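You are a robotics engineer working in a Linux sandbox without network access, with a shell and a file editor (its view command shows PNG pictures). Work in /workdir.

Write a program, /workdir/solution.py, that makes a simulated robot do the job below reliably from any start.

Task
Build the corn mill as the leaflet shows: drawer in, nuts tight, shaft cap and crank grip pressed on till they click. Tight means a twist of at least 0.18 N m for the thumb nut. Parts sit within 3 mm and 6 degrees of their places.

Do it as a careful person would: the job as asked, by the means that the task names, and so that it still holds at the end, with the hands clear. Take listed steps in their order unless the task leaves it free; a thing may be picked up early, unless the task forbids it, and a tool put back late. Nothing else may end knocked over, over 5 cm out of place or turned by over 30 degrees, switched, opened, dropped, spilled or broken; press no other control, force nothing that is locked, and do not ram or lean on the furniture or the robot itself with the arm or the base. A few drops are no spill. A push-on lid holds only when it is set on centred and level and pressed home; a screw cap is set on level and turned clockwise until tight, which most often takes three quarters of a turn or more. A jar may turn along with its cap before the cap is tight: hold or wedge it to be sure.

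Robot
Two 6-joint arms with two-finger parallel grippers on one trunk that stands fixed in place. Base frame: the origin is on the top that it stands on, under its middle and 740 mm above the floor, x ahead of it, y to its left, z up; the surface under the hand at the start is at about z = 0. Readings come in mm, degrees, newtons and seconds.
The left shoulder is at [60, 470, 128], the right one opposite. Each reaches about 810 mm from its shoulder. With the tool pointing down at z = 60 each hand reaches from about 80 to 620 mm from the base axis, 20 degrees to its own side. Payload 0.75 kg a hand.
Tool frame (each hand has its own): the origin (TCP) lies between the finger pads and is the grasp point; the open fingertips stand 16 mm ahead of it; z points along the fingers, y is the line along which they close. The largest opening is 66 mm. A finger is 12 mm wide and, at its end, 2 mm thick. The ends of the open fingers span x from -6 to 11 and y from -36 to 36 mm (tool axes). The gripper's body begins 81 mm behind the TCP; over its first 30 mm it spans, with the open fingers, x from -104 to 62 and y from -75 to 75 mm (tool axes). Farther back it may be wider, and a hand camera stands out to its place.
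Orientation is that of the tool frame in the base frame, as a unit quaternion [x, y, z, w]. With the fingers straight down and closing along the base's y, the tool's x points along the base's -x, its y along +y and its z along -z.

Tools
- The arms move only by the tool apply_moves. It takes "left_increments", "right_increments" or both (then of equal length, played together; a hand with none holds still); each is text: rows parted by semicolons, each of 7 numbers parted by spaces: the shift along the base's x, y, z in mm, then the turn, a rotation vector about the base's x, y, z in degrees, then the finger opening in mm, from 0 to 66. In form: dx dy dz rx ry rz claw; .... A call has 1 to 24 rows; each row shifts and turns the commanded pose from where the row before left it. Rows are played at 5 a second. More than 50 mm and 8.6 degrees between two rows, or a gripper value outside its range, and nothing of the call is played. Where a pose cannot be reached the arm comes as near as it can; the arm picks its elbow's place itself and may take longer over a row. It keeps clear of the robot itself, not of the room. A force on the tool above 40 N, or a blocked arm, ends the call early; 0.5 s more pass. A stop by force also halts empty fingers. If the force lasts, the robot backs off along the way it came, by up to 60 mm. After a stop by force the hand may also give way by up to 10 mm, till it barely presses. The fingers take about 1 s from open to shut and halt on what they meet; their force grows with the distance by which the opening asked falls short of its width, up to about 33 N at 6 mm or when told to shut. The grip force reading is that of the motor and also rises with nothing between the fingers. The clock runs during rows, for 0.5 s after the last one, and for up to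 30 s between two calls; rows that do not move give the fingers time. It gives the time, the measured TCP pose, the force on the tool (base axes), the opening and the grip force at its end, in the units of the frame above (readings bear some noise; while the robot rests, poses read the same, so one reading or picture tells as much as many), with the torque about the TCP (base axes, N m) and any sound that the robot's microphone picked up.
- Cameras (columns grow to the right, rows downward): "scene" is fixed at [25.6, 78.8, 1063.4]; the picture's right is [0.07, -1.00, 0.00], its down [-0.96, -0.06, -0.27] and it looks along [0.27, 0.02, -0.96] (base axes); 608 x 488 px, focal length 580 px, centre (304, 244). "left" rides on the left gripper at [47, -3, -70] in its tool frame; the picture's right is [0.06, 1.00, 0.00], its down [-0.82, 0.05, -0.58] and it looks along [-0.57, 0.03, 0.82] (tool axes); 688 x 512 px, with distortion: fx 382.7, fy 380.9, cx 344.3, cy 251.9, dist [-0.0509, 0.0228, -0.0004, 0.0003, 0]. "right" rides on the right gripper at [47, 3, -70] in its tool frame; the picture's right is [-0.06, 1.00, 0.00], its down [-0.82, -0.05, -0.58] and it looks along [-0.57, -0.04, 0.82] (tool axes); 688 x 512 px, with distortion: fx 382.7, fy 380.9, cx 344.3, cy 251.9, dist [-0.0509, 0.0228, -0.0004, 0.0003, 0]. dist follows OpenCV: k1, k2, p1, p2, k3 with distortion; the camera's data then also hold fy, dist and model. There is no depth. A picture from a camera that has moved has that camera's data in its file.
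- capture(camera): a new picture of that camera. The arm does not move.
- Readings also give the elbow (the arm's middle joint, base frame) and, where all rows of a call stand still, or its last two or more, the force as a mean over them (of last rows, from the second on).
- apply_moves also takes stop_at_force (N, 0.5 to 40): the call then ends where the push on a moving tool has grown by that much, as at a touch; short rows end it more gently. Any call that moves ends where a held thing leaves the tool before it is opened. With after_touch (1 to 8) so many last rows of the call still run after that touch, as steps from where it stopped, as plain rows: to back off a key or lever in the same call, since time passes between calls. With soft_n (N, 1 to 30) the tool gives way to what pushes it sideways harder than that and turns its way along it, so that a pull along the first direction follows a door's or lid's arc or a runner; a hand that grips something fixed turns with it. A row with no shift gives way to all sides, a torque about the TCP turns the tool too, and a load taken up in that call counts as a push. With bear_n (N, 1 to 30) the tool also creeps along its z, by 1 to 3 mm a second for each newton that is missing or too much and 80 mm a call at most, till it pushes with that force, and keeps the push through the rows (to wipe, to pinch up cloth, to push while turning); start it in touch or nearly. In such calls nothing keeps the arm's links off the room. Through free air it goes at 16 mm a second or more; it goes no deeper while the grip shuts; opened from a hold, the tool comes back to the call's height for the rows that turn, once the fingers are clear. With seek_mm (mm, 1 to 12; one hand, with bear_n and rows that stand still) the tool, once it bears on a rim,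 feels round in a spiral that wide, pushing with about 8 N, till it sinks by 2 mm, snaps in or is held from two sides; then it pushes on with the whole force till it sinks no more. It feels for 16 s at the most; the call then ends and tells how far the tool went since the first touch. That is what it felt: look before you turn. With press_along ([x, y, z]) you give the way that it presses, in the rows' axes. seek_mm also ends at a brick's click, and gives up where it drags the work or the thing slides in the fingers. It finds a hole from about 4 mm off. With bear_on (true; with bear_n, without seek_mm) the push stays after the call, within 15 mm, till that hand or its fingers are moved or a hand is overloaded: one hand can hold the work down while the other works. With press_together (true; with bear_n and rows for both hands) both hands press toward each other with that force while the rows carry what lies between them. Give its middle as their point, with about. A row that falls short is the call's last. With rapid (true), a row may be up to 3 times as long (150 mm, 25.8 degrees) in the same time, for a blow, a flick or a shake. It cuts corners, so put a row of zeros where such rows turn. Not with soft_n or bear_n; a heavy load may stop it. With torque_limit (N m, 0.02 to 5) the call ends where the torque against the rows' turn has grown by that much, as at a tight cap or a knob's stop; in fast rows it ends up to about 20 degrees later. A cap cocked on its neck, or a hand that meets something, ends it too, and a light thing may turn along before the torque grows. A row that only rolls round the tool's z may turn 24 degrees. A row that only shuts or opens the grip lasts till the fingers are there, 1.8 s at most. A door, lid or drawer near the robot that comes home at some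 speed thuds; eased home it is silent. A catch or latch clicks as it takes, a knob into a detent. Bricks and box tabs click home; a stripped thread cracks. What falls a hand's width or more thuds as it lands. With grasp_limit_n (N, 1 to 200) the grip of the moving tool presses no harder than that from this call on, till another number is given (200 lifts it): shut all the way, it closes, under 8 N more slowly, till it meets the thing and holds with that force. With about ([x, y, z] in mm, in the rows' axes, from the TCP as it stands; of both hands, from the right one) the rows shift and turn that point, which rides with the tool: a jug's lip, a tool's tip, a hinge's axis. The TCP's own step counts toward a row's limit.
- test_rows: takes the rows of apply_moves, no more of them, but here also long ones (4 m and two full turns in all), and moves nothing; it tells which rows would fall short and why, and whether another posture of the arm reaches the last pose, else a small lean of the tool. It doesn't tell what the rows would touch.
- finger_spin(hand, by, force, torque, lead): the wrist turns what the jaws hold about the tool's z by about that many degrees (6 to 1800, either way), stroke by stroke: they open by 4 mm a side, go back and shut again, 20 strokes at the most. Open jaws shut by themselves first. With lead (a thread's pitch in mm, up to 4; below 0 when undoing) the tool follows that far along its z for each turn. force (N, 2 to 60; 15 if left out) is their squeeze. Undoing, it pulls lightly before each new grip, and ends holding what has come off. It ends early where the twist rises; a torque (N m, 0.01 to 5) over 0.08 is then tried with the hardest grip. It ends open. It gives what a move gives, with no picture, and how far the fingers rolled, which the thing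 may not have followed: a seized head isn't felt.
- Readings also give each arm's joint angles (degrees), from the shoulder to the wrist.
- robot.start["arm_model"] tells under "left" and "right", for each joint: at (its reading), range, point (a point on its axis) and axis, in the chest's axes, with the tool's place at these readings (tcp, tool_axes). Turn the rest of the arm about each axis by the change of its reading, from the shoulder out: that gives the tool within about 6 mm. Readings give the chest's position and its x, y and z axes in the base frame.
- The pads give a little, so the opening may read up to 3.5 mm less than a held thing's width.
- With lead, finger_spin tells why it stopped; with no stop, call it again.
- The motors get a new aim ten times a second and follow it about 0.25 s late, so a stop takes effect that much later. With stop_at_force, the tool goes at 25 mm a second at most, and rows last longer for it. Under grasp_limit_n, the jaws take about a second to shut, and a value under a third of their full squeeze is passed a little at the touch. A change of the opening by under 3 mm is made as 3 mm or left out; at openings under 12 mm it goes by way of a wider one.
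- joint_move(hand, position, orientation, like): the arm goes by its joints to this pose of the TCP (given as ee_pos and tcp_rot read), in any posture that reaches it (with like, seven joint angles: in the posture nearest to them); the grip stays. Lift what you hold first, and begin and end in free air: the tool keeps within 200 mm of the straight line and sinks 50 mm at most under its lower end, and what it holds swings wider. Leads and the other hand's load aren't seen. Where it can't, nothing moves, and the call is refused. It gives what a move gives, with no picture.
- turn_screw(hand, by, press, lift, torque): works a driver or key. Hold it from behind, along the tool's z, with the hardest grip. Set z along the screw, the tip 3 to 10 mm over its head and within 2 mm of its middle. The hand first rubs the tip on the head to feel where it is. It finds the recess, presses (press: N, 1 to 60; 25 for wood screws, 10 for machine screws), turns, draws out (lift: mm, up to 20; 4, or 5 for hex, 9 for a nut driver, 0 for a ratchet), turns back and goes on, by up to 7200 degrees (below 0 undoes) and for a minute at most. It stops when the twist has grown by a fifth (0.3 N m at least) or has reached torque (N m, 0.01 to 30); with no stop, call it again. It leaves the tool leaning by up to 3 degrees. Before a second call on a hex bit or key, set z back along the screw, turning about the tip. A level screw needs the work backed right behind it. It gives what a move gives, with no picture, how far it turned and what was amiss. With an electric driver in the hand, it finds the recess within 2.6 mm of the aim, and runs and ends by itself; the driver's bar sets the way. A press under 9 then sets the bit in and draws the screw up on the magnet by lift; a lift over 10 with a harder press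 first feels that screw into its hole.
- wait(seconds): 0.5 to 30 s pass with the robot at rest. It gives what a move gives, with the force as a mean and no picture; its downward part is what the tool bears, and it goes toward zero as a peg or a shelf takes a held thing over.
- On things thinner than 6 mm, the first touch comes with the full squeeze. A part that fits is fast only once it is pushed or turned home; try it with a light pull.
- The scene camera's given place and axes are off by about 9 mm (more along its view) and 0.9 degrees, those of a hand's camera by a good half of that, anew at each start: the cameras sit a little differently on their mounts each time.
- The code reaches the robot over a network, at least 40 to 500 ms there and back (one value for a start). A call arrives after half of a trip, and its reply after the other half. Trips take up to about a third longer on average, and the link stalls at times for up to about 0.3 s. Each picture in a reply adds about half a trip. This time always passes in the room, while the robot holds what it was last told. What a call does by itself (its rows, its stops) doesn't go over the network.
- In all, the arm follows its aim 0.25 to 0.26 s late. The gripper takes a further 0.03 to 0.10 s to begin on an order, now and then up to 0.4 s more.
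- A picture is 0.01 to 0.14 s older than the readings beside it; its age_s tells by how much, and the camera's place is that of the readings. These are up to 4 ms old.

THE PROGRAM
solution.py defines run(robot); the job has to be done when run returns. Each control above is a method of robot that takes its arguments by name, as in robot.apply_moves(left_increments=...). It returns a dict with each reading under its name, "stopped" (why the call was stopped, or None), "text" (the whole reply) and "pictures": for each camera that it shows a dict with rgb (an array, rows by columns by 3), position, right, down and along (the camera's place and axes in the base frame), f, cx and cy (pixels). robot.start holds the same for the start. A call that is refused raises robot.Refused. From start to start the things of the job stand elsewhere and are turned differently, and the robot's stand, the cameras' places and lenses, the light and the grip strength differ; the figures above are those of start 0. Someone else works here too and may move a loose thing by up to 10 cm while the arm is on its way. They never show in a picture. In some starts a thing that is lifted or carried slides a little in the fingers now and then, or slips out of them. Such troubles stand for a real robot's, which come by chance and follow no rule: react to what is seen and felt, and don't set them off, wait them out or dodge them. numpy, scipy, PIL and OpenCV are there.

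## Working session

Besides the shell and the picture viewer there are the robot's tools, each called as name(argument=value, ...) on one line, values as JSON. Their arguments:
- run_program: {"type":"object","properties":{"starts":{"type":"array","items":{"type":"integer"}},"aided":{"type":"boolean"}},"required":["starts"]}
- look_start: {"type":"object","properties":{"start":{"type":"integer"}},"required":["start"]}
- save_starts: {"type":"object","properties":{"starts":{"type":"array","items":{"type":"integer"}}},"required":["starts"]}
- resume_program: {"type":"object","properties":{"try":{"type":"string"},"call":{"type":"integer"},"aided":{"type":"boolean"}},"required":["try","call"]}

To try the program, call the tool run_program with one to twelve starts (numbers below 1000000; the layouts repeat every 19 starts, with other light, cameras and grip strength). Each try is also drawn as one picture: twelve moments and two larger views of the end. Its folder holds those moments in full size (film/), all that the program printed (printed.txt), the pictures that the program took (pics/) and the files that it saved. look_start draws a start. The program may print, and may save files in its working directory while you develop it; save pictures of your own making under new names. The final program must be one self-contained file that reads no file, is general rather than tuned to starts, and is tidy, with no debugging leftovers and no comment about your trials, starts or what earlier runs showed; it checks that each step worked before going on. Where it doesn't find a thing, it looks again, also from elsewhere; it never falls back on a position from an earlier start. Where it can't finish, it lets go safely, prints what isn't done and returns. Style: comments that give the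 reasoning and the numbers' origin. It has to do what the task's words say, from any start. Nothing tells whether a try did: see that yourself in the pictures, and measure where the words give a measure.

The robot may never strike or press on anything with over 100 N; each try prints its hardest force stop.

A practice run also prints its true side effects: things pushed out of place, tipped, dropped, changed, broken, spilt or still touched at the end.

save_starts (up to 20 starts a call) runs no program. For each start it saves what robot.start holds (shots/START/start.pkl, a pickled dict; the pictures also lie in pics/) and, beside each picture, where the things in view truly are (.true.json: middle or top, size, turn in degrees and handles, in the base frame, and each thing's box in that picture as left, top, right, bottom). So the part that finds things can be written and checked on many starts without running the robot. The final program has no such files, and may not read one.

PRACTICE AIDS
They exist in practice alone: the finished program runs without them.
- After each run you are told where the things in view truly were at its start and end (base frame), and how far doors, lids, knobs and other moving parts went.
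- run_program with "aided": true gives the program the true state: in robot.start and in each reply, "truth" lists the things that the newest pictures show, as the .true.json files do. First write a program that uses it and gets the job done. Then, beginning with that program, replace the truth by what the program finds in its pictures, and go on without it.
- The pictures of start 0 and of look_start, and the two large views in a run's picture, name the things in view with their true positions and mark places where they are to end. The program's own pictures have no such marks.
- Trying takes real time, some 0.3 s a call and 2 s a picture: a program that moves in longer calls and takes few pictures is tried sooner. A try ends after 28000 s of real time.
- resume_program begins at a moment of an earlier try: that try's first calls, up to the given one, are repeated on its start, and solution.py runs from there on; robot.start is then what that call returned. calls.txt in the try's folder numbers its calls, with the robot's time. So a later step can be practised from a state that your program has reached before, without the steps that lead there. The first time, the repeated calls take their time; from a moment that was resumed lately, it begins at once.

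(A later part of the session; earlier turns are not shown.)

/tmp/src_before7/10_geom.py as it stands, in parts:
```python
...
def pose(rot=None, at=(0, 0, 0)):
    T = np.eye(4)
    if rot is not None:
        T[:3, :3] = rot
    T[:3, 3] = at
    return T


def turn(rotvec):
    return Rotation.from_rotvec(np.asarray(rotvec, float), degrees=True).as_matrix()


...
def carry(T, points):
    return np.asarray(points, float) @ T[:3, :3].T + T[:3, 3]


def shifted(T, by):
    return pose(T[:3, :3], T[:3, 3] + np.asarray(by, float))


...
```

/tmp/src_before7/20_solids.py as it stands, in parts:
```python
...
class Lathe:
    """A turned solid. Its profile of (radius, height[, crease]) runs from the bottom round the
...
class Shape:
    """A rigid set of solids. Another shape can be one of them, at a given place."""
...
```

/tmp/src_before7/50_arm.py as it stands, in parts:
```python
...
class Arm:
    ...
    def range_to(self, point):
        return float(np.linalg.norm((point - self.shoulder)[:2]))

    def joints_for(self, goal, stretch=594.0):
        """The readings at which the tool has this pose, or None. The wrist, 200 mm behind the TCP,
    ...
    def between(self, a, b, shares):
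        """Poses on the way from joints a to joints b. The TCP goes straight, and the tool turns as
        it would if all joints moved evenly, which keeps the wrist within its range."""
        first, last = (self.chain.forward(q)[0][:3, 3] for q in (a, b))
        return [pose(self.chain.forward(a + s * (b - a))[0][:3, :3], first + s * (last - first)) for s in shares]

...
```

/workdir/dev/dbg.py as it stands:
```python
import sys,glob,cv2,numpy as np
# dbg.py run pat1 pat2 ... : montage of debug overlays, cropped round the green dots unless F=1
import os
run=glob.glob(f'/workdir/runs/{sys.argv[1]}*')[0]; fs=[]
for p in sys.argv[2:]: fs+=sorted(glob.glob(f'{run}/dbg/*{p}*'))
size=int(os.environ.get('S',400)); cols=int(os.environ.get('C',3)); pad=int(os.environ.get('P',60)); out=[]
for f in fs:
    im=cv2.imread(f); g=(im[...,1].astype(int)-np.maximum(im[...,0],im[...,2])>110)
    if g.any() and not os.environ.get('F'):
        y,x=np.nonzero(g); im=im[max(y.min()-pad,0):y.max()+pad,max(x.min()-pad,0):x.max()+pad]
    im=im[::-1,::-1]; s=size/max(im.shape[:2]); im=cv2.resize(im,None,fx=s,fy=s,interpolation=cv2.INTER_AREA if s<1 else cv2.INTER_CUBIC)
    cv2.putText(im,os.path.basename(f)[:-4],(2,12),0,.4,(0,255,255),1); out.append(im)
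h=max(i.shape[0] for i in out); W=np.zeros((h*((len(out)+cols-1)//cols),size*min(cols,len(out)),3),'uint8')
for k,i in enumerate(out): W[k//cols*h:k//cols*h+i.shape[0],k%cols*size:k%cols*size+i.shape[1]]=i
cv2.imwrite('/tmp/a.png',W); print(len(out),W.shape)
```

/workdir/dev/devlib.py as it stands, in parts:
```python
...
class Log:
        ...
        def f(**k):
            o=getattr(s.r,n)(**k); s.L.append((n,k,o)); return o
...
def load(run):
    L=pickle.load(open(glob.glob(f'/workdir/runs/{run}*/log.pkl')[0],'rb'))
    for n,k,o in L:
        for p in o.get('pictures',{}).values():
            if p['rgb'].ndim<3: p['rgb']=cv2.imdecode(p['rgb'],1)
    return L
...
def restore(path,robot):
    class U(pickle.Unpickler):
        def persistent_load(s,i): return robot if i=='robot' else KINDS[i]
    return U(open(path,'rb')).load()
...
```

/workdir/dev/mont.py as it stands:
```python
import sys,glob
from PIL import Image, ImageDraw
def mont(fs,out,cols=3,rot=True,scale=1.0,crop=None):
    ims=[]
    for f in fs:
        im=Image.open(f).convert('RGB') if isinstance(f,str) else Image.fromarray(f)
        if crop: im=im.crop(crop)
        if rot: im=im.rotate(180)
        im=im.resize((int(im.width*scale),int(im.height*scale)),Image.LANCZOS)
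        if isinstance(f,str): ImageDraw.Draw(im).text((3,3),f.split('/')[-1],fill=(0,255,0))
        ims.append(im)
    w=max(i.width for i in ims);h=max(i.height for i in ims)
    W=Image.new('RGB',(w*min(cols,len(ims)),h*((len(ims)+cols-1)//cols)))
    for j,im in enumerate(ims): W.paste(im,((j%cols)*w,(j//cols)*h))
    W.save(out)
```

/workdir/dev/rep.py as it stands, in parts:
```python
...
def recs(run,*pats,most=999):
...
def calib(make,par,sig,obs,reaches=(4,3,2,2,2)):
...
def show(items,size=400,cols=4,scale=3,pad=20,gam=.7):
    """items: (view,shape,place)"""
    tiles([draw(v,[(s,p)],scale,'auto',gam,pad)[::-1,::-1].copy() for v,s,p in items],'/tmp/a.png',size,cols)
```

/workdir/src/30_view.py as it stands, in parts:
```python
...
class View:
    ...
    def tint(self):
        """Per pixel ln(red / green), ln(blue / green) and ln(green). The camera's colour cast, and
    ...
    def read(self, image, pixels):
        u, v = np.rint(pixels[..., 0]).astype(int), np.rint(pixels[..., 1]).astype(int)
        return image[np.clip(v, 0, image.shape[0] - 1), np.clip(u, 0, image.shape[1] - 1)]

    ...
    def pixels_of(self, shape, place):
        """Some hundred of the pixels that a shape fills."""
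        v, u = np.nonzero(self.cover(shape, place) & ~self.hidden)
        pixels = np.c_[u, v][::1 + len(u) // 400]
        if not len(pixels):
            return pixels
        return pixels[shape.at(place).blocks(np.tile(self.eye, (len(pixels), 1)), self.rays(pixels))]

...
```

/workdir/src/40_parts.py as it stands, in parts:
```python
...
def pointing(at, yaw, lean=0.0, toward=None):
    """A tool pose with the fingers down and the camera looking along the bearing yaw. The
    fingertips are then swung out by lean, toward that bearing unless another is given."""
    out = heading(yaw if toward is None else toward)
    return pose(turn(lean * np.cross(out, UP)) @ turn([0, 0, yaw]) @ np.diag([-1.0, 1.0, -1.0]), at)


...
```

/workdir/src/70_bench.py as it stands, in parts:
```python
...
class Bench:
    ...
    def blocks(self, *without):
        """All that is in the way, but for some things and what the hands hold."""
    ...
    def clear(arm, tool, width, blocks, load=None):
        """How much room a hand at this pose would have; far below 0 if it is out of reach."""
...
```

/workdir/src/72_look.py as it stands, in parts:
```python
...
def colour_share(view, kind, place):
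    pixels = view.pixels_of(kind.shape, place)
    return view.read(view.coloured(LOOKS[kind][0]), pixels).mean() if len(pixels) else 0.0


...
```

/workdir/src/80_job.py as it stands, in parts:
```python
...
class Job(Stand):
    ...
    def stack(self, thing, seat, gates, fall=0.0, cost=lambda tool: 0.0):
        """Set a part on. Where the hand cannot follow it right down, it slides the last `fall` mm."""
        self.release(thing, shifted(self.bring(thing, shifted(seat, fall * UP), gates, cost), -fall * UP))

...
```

View /tmp/a.png

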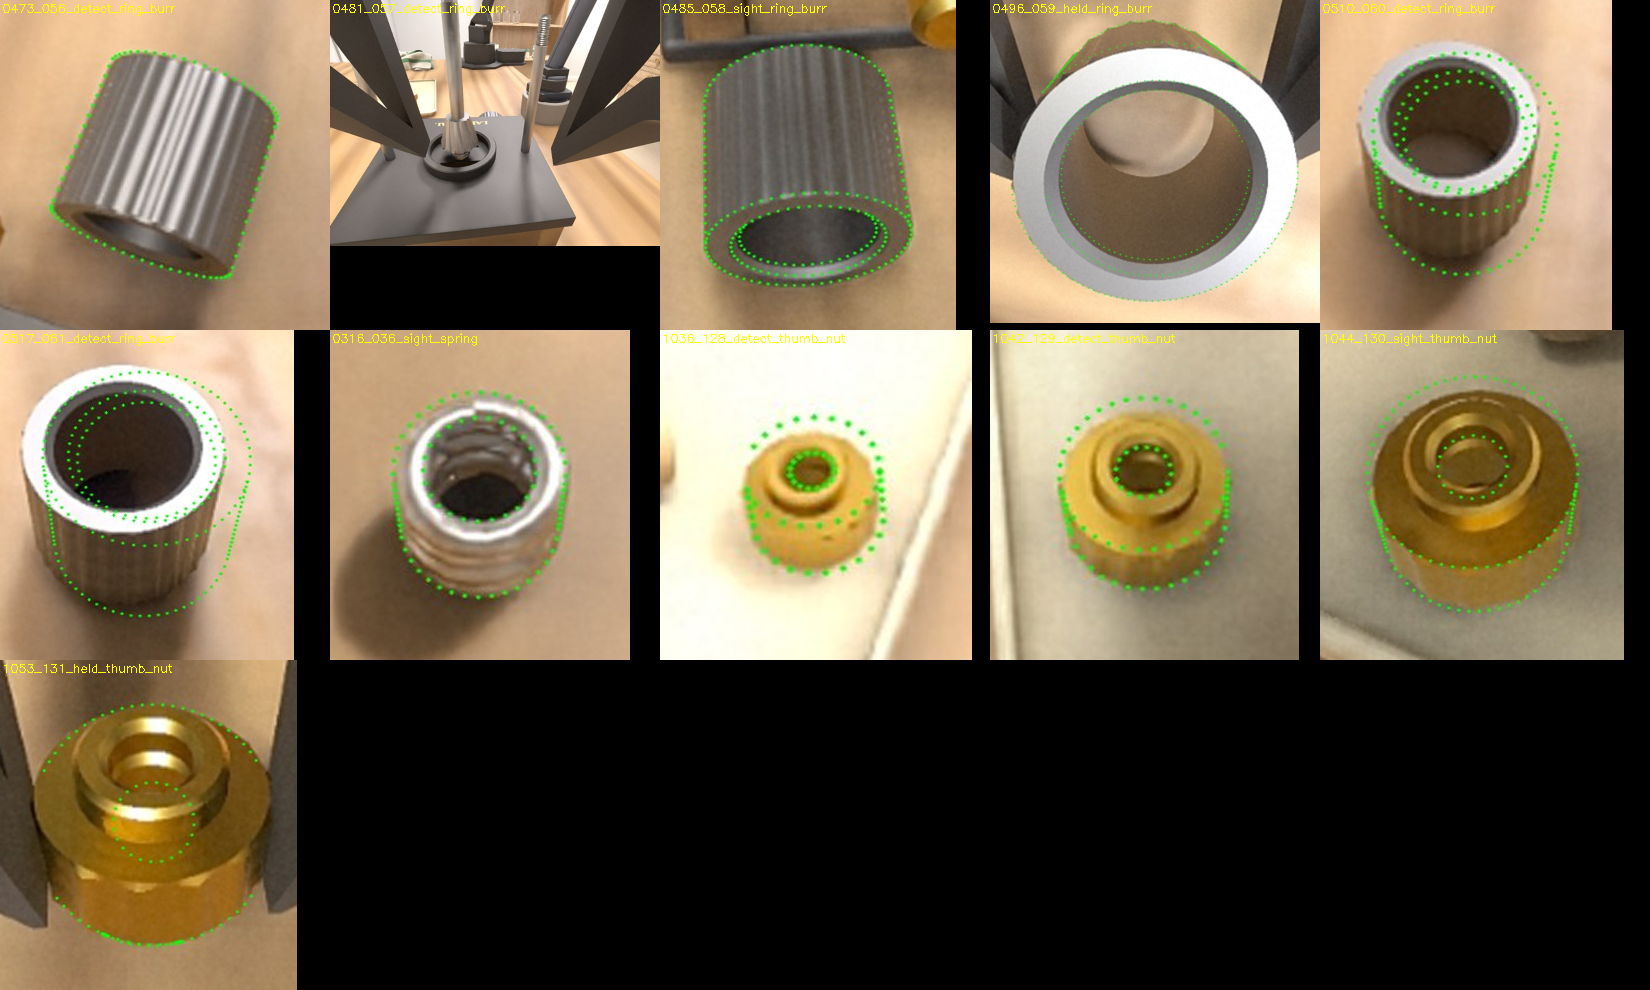

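```bash
cd /workdir; S=330 C=5 P=40 python3 dev/dbg.py 028_start53 "12[5-9]*collar" "130*collar" "07*sight_pillar" "08*sight_bridge"; cat dev/rep.py; sed -n '1,60p' src/20_solids.py
```

```text
10 (660, 1650, 3)
"""replay of recorded fits: recs(run,pat) -> list of dict(view,found,args,n,run)"""
import sys; sys.path.insert(0,'/workdir/dev')
import devlib; from devlib import *
def fits(d):
    out=[]
    if not os.path.exists(d+'/fits.pkl'): return out
    with open(d+'/fits.pkl','rb') as f:
        while True:
            try: out.append(pickle.load(f))
            except EOFError: return out
def recs(run,*pats,most=999):
    out=[]
    for d in sorted(glob.glob(f'/workdir/runs/{run}*')):
        F=[f for f in fits(d) if any(str(f['name']).startswith(p) for p in pats)][:most]
        if not F or not os.path.exists(d+'/log.pkl'): continue
        L=pickle.load(open(d+'/log.pkl','rb'))
        for f in F:
            i=f['i']
            while f['hand'] not in L[i][2].get('pictures',{}): i-=1
            p=dict(L[i][2]['pictures'][f['hand']]); p['rgb']=cv2.imdecode(p['rgb'],1) if p['rgb'].ndim<3 else p['rgb']
            v=View(p,f['place']); v.tool=f['tool']; hide_fingers(v,v.tool,f['width'])
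            f.update(view=v,run=os.path.basename(d),truth=L[i][2].get('truth',[]),reply=L[i][2]); out.append(f)
    return out
def calib(make,par,sig,obs,reaches=(4,3,2,2,2)):
    names=list(sig); p0=dict(par); par=dict(par)
    for reach in reaches:
        H=np.diag([sig[n]**-2. for n in names]); g=np.array([(par[n]-p0[n])/sig[n]**2 for n in names]); keep=[]; allm=[]
        sh={k:make({**par,**({k:par[k]+1e-3} if k else {})}) for k in [None]+names}
        for o in obs:
            pl=o.setdefault('place',o['guess']); view=o['view']
            eye=carry(inverse(pl),view.eye); step=4*np.linalg.norm(eye)/view.focal[0]; s=sh[None]
            P,T,w=s.edges(eye,step); px=view.project(carry(pl,P))
            k=(w>0)&view.shows(px)&~s.blocks(P,unit(eye-P))
            for b in o.get('behind',()): k&=~b.blocks(carry(pl,P),unit(view.eye-carry(pl,P)))
            if k.sum()<4: keep.append(None); continue
            px,n,size=view.trace(carry(pl,P[k]),T[k]@pl[:3,:3].T); off,con=view.edges_near(px,n,reach)
            f=lambda pl,P:((view.project(carry(pl,P))-px)*n).sum(1)
            A=np.column_stack([f(nudged(pl,.02*e),P[k])/.02 for e in np.eye(6)]); b=[]
            for nm in names:
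                P2=sh[nm].edges(eye,step)[0]; d=f(pl,P2[k])/1e-3 if len(P2)==len(P) else 0*off
                b.append(np.where(np.abs(d)<100,d,0))
            B=np.column_stack(b); M=-off
            W=w[k]*np.minimum(size/np.median(size),1)*np.clip((con-.02)/.06,0,1)/(1+(off/(.3*reach))**2)**2/1.5**2
            pr=np.diag(np.asarray(o['doubt'],float)**-2)
            Haa=A.T@(A*W[:,None])+pr; Hab=A.T@(B*W[:,None]); ga=A.T@(W*M)+pr@gap(pl,o['guess'])
            X=np.linalg.solve(Haa,np.c_[Hab,ga]); H=H+B.T@(B*W[:,None])-Hab.T@X[:,:-1]; g=g+B.T@(W*M)-Hab.T@X[:,-1]; keep.append(X)
            o['share']=np.mean((np.abs(M)<1)&(con>.038)); allm.append(M)
        d=-np.linalg.solve(H,g)
        for n,x in zip(names,d): par[n]+=x
        for o,X in zip(obs,keep):
            if X is not None: o['place']=nudged(o['place'],-X[:,-1]-X[:,:-1]@d)
    sd=np.sqrt(np.diag(np.linalg.inv(H)))
    print(len(obs),'share',np.mean([o.get('share',0) for o in obs]).round(2),' '.join(f'{n}={par[n]:.2f}({s:.2f})' for n,s in zip(names,sd)))
    return par
def show(items,size=400,cols=4,scale=3,pad=20,gam=.7):
    """items: (view,shape,place)"""
    tiles([draw(v,[(s,p)],scale,'auto',gam,pad)[::-1,::-1].copy() for v,s,p in items],'/tmp/a.png',size,cols)

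# ----------------------------------------------------------------------------------------- solids
# Each solid tells which edges it shows to an eye (points, their directions, how much they count)
# and which rays it blocks.

def spread(length, step, least=2):
    n = max(least, int(length / step + 0.37))
    return (np.arange(n) + 0.5) / n


class Lathe:
    """A turned solid. Its profile of (radius, height[, crease]) runs from the bottom round the
    outside to the top. A corner counts where it forms the outline, and elsewhere as much as its
    crease value says; one with a negative value never counts."""

    def __init__(self, profile, place=None, weight=1.0):
        self.rz = np.array([p[:2] for p in profile], float)
        self.crease = [p[2] if len(p) > 2 else 0.0 for p in profile]
        self.place = np.eye(4) if place is None else place
        self.weight = weight
        run = unit(np.diff(self.rz, axis=0))
        self.normal = np.c_[run[:, 1], -run[:, 0]]

    def edges(self, eye, step):
        eye = carry(inverse(self.place), eye)
        far, side = np.hypot(eye[0], eye[1]), np.arctan2(eye[1], eye[0])
        out = []
        for k, (r, z) in enumerate(self.rz):
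            if r <= 0 or self.crease[k] < 0:
                continue
            a = 2 * np.pi * spread(2 * np.pi * r, step, 16)
            faces = [n[0] * (far * np.cos(a - side) - r) + n[1] * (eye[2] - z) > 0
                     for n in self.normal[[max(k - 1, 0), min(k, len(self.normal) - 1)]]]
            w = np.where(faces[0] != faces[1], 1.0, np.where(faces[0], self.crease[k], 0.0))
            out.append(np.c_[r * np.cos(a), r * np.sin(a), z + 0 * a, -np.sin(a), np.cos(a), 0 * a, w])
        for (r0, z0), (r1, z1), n in zip(self.rz, self.rz[1:], self.normal):
            cosine = (n[0] * r0 + n[1] * (z0 - eye[2])) / (n[0] * far + 1e-9)
            if n[0] > 0.2 and abs(cosine) < 1 and z1 - z0 > 2:
                s = spread(np.hypot(r1 - r0, z1 - z0), step)[:, None]
                for a in side + np.arccos(cosine) * np.array([-1, 1]):
                    p, q = (np.array([r * np.cos(a), r * np.sin(a), z]) for r, z in ((r0, z0), (r1, z1)))
                    out.append(np.c_[p + s * (q - p), np.tile(unit(q - p), (len(s), 1)), np.ones(len(s))])
        out = np.vstack(out)
        return carry(self.place, out[:, :3]), out[:, 3:6] @ self.place[:3, :3].T, out[:, 6] * self.weight

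    def blocks(self, points, rays):
        p = carry(inverse(self.place), points)[:, :, None]
        d = (rays @ self.place[:3, :3])[:, :, None]
        # The walls are sunk a little, so that a ray that grazes them passes.
        r0, z0 = (self.rz[:-1] - 0.05 * self.normal).T
        r1, z1 = (self.rz[1:] - 0.05 * self.normal).T
        z1 = np.where(np.abs(z1 - z0) < 1e-3, z0 + 1e-3, z1)
        slope = (r1 - r0) / (z1 - z0)
        here, grows = r0 + slope * (p[:, 2] - z0), slope * d[:, 2]
        a = d[:, 0] ** 2 + d[:, 1] ** 2 - grows ** 2
        b = p[:, 0] * d[:, 0] + p[:, 1] * d[:, 1] - here * grows
        c = p[:, 0] ** 2 + p[:, 1] ** 2 - here ** 2
        root = b * b - a * c
        hit = np.zeros(len(points), bool)
        for sign in (-1, 1):
```

View /tmp/a.png

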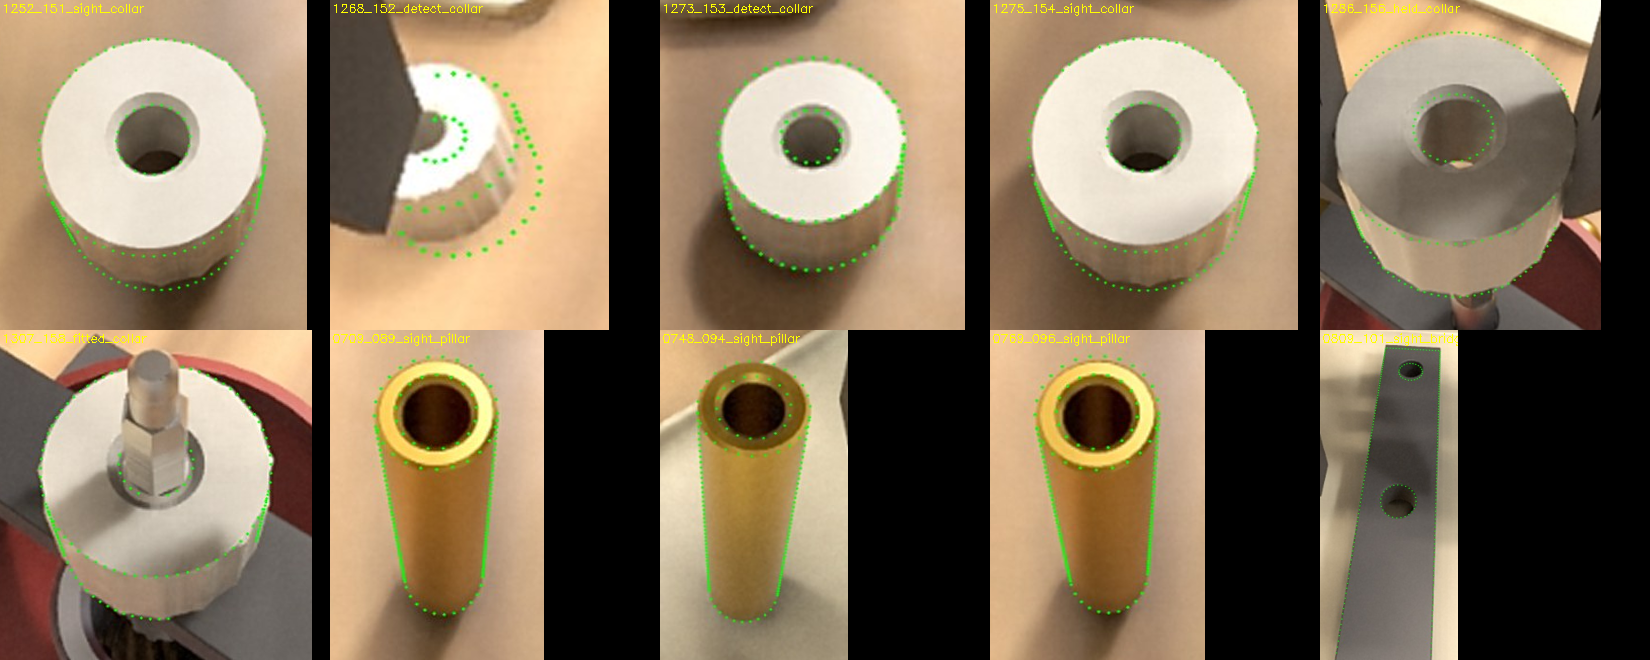

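```bash
cd /workdir; cat > /tmp/t2.py <<'E'
from rep import *
F=recs('028_start5[23]','sight thumb nut','held thumb nut','fitted thumb nut','detect thumb nut')
inv=[f for f in F if (f['run'].endswith('52') and 770<f['n']<830) or (f['run'].endswith('53') and 1031<f['n']<1110)]
up=[f for f in F if not any(f is g for g in inv) and not f['name'].startswith('detect') and f['n']<1031]
print([(f['name'],f['n']) for f in inv],len(up))
FL=pose(turn([180,0,0]),(0,0,16))
def make(p): return Shape([Lathe([(p['b'],0,.7),(p['rb'],0,.5),(p['rb'],p['h'],-1),(p['R'],p['h'],.5),(p['R'],16,.5),(p['b2'],16,.7),(p['b'],15,-1),(p['b'],0,-1)])])
obs=[dict(view=f['view'],guess=f['found'][0]@FL,doubt=[2,2,1,1,1,.1]) for f in inv if not f['name'].startswith('detect')]+[dict(view=f['view'],guess=f['found'][0],doubt=[2,2,1,1,1,.1]) for f in up]
p=calib(make,dict(b=4.1,b2=4.2,rb=7.7,h=4,R=12.4),dict(b=1,b2=1,rb=1,h=1.5,R=.3),obs,(8,6,4,3,2,2,2))
print([round(o['share'],2) for o in obs])
show([(o['view'],make(p),o['place']) for o in obs[:12]],330,6)
E
cd dev; python3 /tmp/t2.py 2>&1 || PYTHONPATH=. python3 /tmp/t2.py
```

```text
Traceback (most recent call last):
  File "/tmp/t2.py", line 1, in <module>
    from rep import *
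ModuleNotFoundError: No module named 'rep'Traceback (most recent call last):
  File "/tmp/t2.py", line 1, in <module>
    from rep import *
  File "/workdir/dev/rep.py", line 3, in <module>
    import devlib; from devlib import *
    ^^^^^^^^^^^^^
  File "/workdir/dev/devlib.py", line 19, in <module>
    exec(compile(open(f).read(),f,'exec'))
    ~~~~^^^^^^^^^^^^^^^^^^^^^^^^^^^^^^^^^^
  File "/workdir/src/10_geom.py", line 4, in <module>
    import cv2
ModuleNotFoundError: No module named 'cv2'
```

View /tmp/a.png

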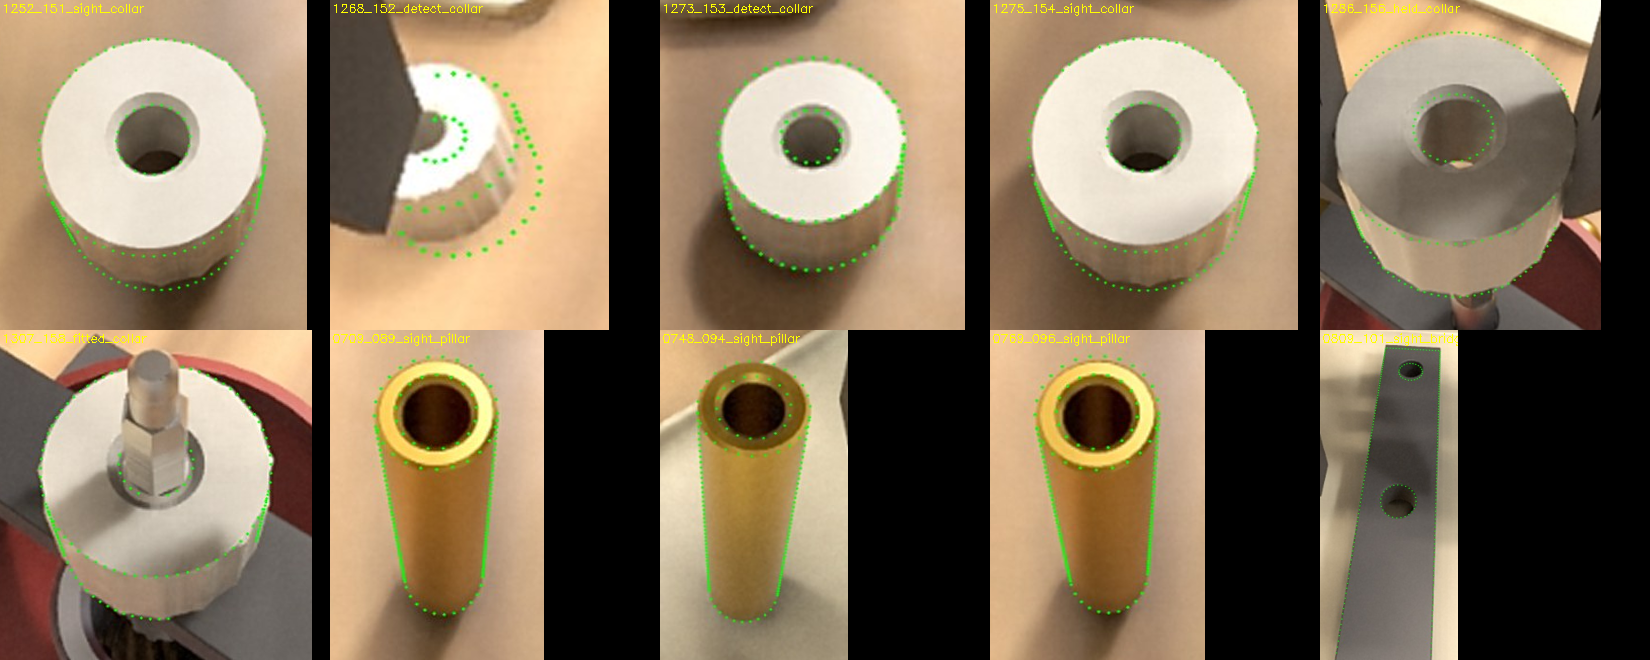

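```bash
cd /workdir; sed -i '1s/.*/import sys; sys.path.insert(0,"\/workdir\/dev")\nfrom rep import */' /tmp/t2.py; python3 /tmp/t2.py
```

```text
[('detect thumb nut', 771), ('detect thumb nut', 777), ('detect thumb nut', 783), ('detect thumb nut', 789), ('detect thumb nut', 795), ('detect thumb nut', 800), ('sight thumb nut', 802), ('held thumb nut', 813), ('fitted thumb nut', 826), ('detect thumb nut', 1036), ('detect thumb nut', 1042), ('sight thumb nut', 1044), ('held thumb nut', 1053), ('sight thumb nut', 1063), ('held thumb nut', 1073), ('fitted thumb nut', 1083)] 10
18 share 0.71 b=4.25(0.07) b2=4.12(0.07) rb=7.68(0.06) h=4.53(0.14) R=12.34(0.04)
[np.float64(0.44), np.float64(0.73), np.float64(0.7), np.float64(0.6), np.float64(0.48), np.float64(0.66), np.float64(0.37), np.float64(0.79), np.float64(0.71), np.float64(0.74), np.float64(0.84), np.float64(0.82), np.float64(0.82), np.float64(0.82), np.float64(0.72), np.float64(0.82), np.float64(0.81), np.float64(0.86)]
```

View /tmp/a.png

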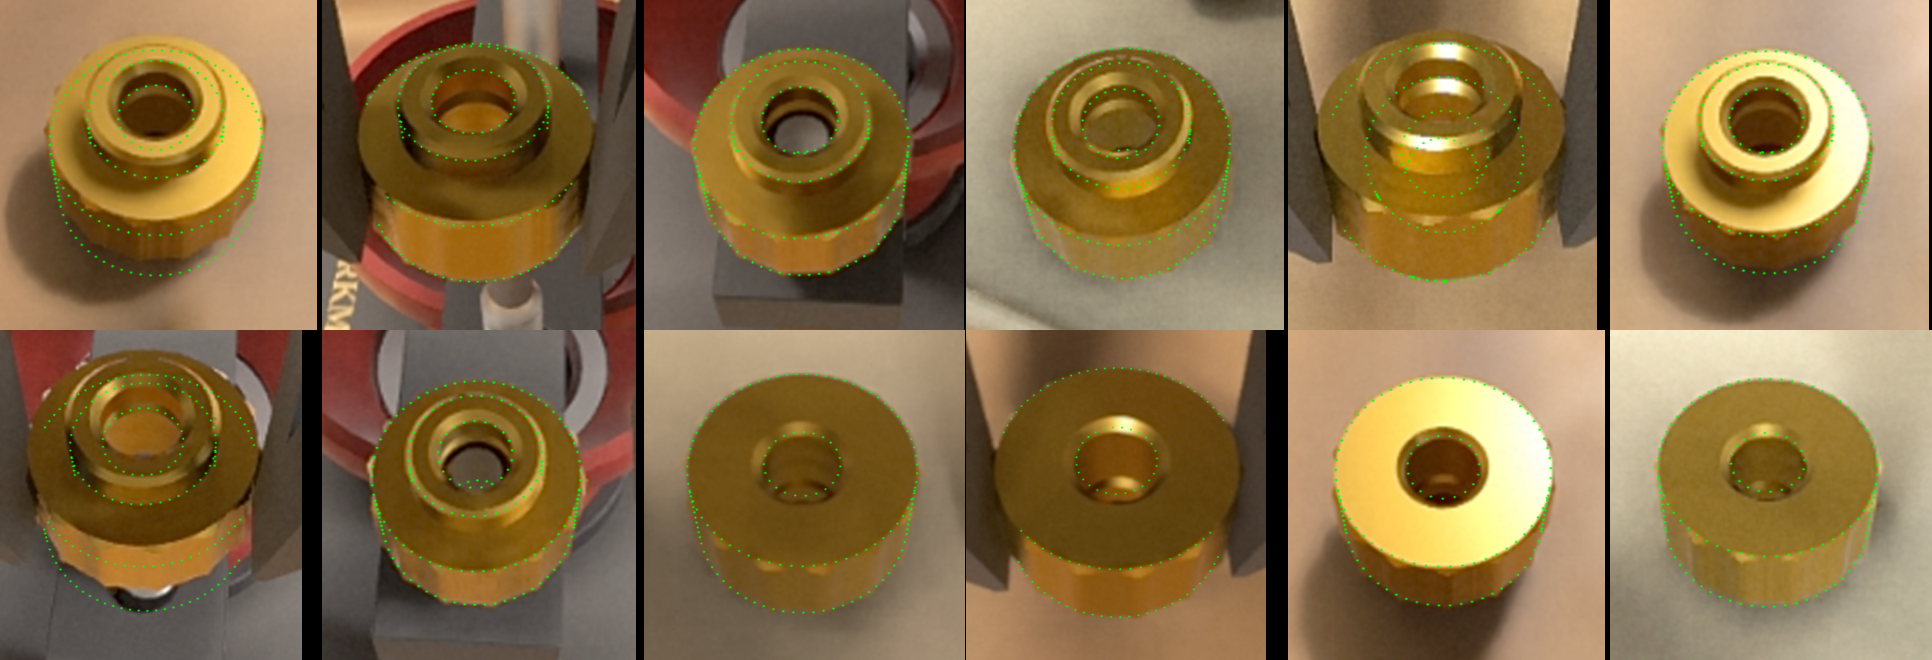

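```bash
cd /workdir; cat > /tmp/t1.py <<'E'
import sys; sys.path.insert(0,'/workdir/dev')
from devlib import *
L=load('028_start49')
class R: 
    start=L[0][2]; Refused=Exception
job=restore('runs/028_start49/state_1726.pkl',R)
arm=job.right; T=arm.tool
print(T[:3,3].round(),arm.q.round(),'z',T[:3,2].round(2),arm.joints_for(T,601), arm.range_to(carry(T,(0,0,-200))), job.clear(arm,T,66,job.blocks()))
goal=pointing((250,-350,270),30)
qg=arm.joints_for(goal); print(qg.round())
for Tm in arm.between(arm.q+arm.errors[:6],qg+arm.errors[:6],np.linspace(0,1,12)): print(Tm[:3,3].round(),round(arm.range_to(carry(Tm,(0,0,-200)))),job.clear(arm,Tm,66,job.blocks()))
for i in range(1716,1727):
    n,k,o=L[i]
    if 'right_ee_pos' in o: print(i,o['right_ee_pos'],o['right_joint angles'])
print(arm.chain.range)
E
python3 /tmp/t1.py; cat dev/bench.py dev/mkbench.py
```

```text
[ -59. -547.  131.] [-132.  -24.  136.  -14.   90.  151.] z [ 0.11  0.4  -0.91] [-131.72  -23.71  136.06  -14.11   89.65  150.6 ] 210.56110739569218 35.10052274810977
[ 33. -24. 106.  -4.  98.  -0.]
[ -59. -545.  131.] 210 34.009552874386415
[ -31. -528.  144.] 162 -6.542169922839122
[  -3. -510.  156.] 116 -25.875718144031964
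[  26. -492.  169.] 76 -999.0
[  54. -474.  182.] 53 -999.0
[  82. -456.  194.] 63 -999.0
[ 110. -438.  207.] 90 -999.0
[ 138. -420.  219.] 120 38.486289668074704
[ 166. -402.  232.] 149 49.45577865604784
[ 194. -384.  244.] 176 60.62149841996634
[ 223. -367.  257.] 201 92.76924013725935
[ 251. -349.  269.] 226 138.48530400223424
1717 [257.8, -348.9, 290.0] [32.1, -24.6, 0.0, 102.3, -0.8, 99.6, -2.2]
1718 [167.9, -488.3, 137.9] [-16.2, -25.4, 0.0, 137.2, 3.6, 96.6, -167.2]
1720 [171.6, -488.3, 219.2] [-16.2, -28.2, 0.0, 123.5, 4.3, 113.9, -165.1]
1721 [117.7, -503.7, 226.5] [-40.3, -41.8, 0.0, 128.2, 3.7, 116.5, -91.7]
1722 [5.5, -528.5, 228.1] [-99.2, -46.6, 0.0, 129.4, -13.9, 112.7, 33.9]
1723 [-72.6, -549.8, 232.0] [-127.4, -28.2, 0.0, 119.9, -17.4, 107.8, 141.4]
1724 [-78.0, -551.7, 231.9] [-128.8, -26.7, 0.0, 118.9, -17.2, 107.8, 147.5]
1725 [-68.7, -541.2, 132.9] [-131.7, -23.7, 0.0, 136.0, -14.1, 89.6, 150.6]
[[-175.  175.]
 [-104.   70.]
 [   2.  178.]
 [-175.  175.]
 [-105.  126.]
 [-175.  175.]]
from rep import *
import multiprocessing as mp
class Dummy: pass
def setup(c):
    job=restore(c['state'],Dummy()); ts=[t for t in job.parts if t.kind.name==c['name']]; thing=next((t for t in ts if t.place is None),None)
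    if thing is None: return None,None,None,None
    views=[]
    for s in c['views']:
        p=dict(s['pic']); p['rgb']=cv2.imdecode(p['rgb'],1); v=View(p,s['place']); v.tool=s['tool']; v.arm=job.left if s['hand']=='left' else job.right; hide_fingers(v,v.tool,s['width']); views.append(job.veil(v))
    return job,thing,views,carry(c['found'][0],LOOKS[thing.kind][2]) if c['close'] else None
MID={'crank':(39,0,12)}
def judge(c,kind,T):
    mid=carry(T,MID.get(kind.name,(0,0,kind.height/2))); best=(999,0,0)
    for t in c['truth']:
        tilt=t['tilt']; l=lean_of(T)
        if kind.name in('spring','pillar','ring burr','thumb nut','collar','bridge'): tilt,l=min(tilt,180-tilt),min(l,180-l)
        best=min(best,(np.linalg.norm(mid-t['centre']),l-tilt,tilt))
    return best
def one(k):
    c=CASES[k]; job,thing,views,near=setup(c)
    if job is None: return None
    t0=time.time(); W=job.candidates(views,thing,near)
    return dict(k=k,t=time.time()-t0,W=[(m,T,judge(c,thing.kind,T)) for m,T in W])
devlib.note=lambda *a,**k:None
CASES=pickle.load(open(os.environ.get('B','/workdir/dev/bench.pkl'),'rb'))
def report(R,verbose):
    import collections; S=collections.defaultdict(lambda:[[],[],0,[]])
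    for r in R:
        c=CASES[r['k']]; good=[w for w in r['W'] if w[2][0]<13 and abs(w[2][1])<20]; bad=[w for w in r['W'] if w[2][0]>30]
        s=S[c['name'],c['close']]
        if good: s[0].append(good[0][0] if good[0] is r['W'][0] else good[0][0]+1e-6); s[3].append(good[0][2][0])
        elif c['truth']: s[2]+=1
        if bad: s[1].append(bad[0][0])
        if verbose: print(r['k'],c['run'][-2:],c['n'],c['name'],int(c['close']),'T' if c['truth'] else '-',' '.join(f'{100*m:.0f}:d{j[0]:.0f}/{j[1]:.0f}' for m,T,j in r['W'][:3]),'tilt',[t['tilt'] for t in c['truth']][:2])
    for k in sorted(S):
        s=S[k]; print(k[0],int(k[1]),'true',sorted(int(100*x) for x in s[0])[:12],f'n{len(s[0])}','missed',s[2],'false',sorted(int(100*x) for x in s[1])[-4:],'err',np.round(np.sort(s[3])[-3:]))
    print('time',np.mean([r['t'] for r in R]))
if __name__=='__main__':
    names=[a for a in sys.argv[1:] if a!='-v']; ks=[k for k,c in enumerate(CASES) if not names or c['name'] in names][::int(os.environ.get('K',1))]
    with mp.Pool(2) as p: R=[r for r in p.map(one,ks,1) if r]
    pickle.dump(R,open('/tmp/R.pkl','wb')); report(R,'-v' in sys.argv)
"""cases for the finder: views, state, truth"""
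from rep import *
import collections
cases=[]
for d in sorted(sum((glob.glob(f'/workdir/runs/{r}*') for r in sys.argv[2:]),[])):
    if not os.path.exists(d+'/log.pkl'): continue
    F=fits(d); L=pickle.load(open(d+'/log.pkl','rb')); states=sorted(int(f.split('_')[-1][:-4]) for f in glob.glob(d+'/state_*.pkl'))
    snaps=[]; cnt=collections.Counter()
    for f in F:
        if f['name']=='snap': snaps.append(f)
        elif f['name'].startswith('detect'):
            st=[s for s in states if s<=f['n']]
            vs=[s for s in snaps[-2:] if s['hand']==f['hand'] and f['n']-s['n']<9]; snaps=[]
            if not st or not vs: continue
            name=f['name'][7:]; tr=[t for s in vs for t in L[s['i']][2].get('truth',[]) if t['name']==NAMES.get(name,name)]
            key=(name,tuple(sorted({tuple(np.round(np.array(t['centre'])/10)) for t in tr})),f['args'][0]); cnt[key]+=1
            if cnt[key]>(4 if tr else 7): continue
            cases.append(dict(run=os.path.basename(d),n=f['n'],name=name,close=f['args'][0],found=f['found'],old=f['args'][1:],truth=tr,state=f'{d}/state_{st[-1]}.pkl',
                views=[dict(s,pic=L[s['i']][2]['pictures'][s['hand']]) for s in vs]))
    print(d,len(cases))
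pickle.dump(cases,open(sys.argv[1],'wb'))
```

```bash
cd /workdir; grep -n "def tint" -A14 src/30_view.py; grep -n "def coloured" -A6 src/30_view.py; grep -n "self.tint" src/30_view.py; cat > /tmp/t2.py <<'E'
import sys; sys.path.insert(0,'/workdir/dev')
from rep import *
F=recs('028_start51','detect crank',most=4)
for f in F:
    v=f['view']; T=f['found'][0]; px=v.pixels_of(CRANK.shape,T); t=np.stack([v.read(v.tint[...,k],px) for k in range(3)],1)
    print(f['n'],np.percentile(t,[10,30,50,70,90],axis=0).T.round(2).tolist(),colour_share(v,CRANK,T))
    px=v.pixels_of(CRANK.shape,shifted(T,(20,-25,0))); t=np.stack([v.read(v.tint[...,k],px) for k in range(3)],1)
    print('   bg',np.percentile(t,[10,50,90],axis=0).T.round(2).tolist())
E
python3 /tmp/t2.py; cat dev/ed.py
```

```text
58:    def tint(self):
59-        """Per pixel ln(red / green), ln(blue / green) and ln(green). The camera's colour cast, and
60-        half of its exposure, are taken out by bringing the table's wood to one colour."""
61-        red, green, blue = np.moveaxis(np.log(self.smooth + 4), 2, 0)
62-        tint = np.dstack([red - green, blue - green, green])
63-        wood = (np.abs(red - blue - 0.88) < 0.3) & (green > 4.3)
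64-        if wood.mean() > 0.08:
65-            tint -= ((np.median(tint[wood], axis=0) - (0.35, -0.47, 4.9)) * (1, 1, 0.5)).astype(np.float32)
66-        return tint
67-
68-    def coloured(self, colour):
69-        least, most = np.array(colour, float).T
70-        return cv2.inRange(self.tint, least, most) > 0
71-
72-    def read(self, image, pixels):
68:    def coloured(self, colour):
69-        least, most = np.array(colour, float).T
70-        return cv2.inRange(self.tint, least, most) > 0
71-
72-    def read(self, image, pixels):
73-        u, v = np.rint(pixels[..., 0]).astype(int), np.rint(pixels[..., 1]).astype(int)
74-        return image[np.clip(v, 0, image.shape[0] - 1), np.clip(u, 0, image.shape[1] - 1)]
70:        return cv2.inRange(self.tint, least, most) > 0
1208 [[0.3, 0.35, 0.37, 0.39, 1.11], [-0.56, -0.48, -0.47, -0.43, -0.24], [3.43, 4.23, 4.82, 4.91, 5.04]] 0.18796992481203006
   bg [[0.34, 0.35, 0.4], [-0.52, -0.51, -0.49], [4.84, 5.03, 5.09]]
1216 [[0.33, 0.34, 0.36, 0.38, 1.1], [-0.54, -0.5, -0.49, -0.47, -0.41], [3.57, 4.82, 4.91, 5.03, 5.08]] 0.19205298013245034
   bg [[0.08, 0.34, 0.37], [-0.53, -0.5, -0.25], [4.88, 5.06, 5.46]]
1221 [[0.35, 0.36, 0.36, 0.37, 0.4], [-0.53, -0.52, -0.51, -0.5, -0.47], [4.73, 4.87, 4.92, 4.95, 4.97]] 0.016260162601626018
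   bg [[0.34, 0.36, 0.38], [-0.51, -0.49, -0.46], [4.8, 4.95, 4.99]]
1229 [[0.33, 0.34, 0.36, 0.38, 1.11], [-0.52, -0.49, -0.48, -0.47, -0.34], [3.62, 4.86, 4.96, 5.07, 5.13]] 0.20860927152317882
   bg [[0.03, 0.34, 0.36], [-0.52, -0.5, -0.25], [4.92, 5.1, 5.49]]
def sub(f,a,b):
    f='/workdir/src/'+[n for n in __import__('os').listdir('/workdir/src') if n.startswith(str(f)) and n.endswith('.py')][0]
    s=open(f).read(); assert s.count(a)==1,(f,s.count(a),a); open(f,'w').write(s.replace(a,b))
def between(f,a,b,new):
    f='/workdir/src/'+[n for n in __import__('os').listdir('/workdir/src') if n.startswith(str(f)) and n.endswith('.py')][0]
    s=open(f).read(); i=s.index(a); j=s.index(b,i+1) if b else len(s); open(f,'w').write(s[:i]+new+s[j:])
```

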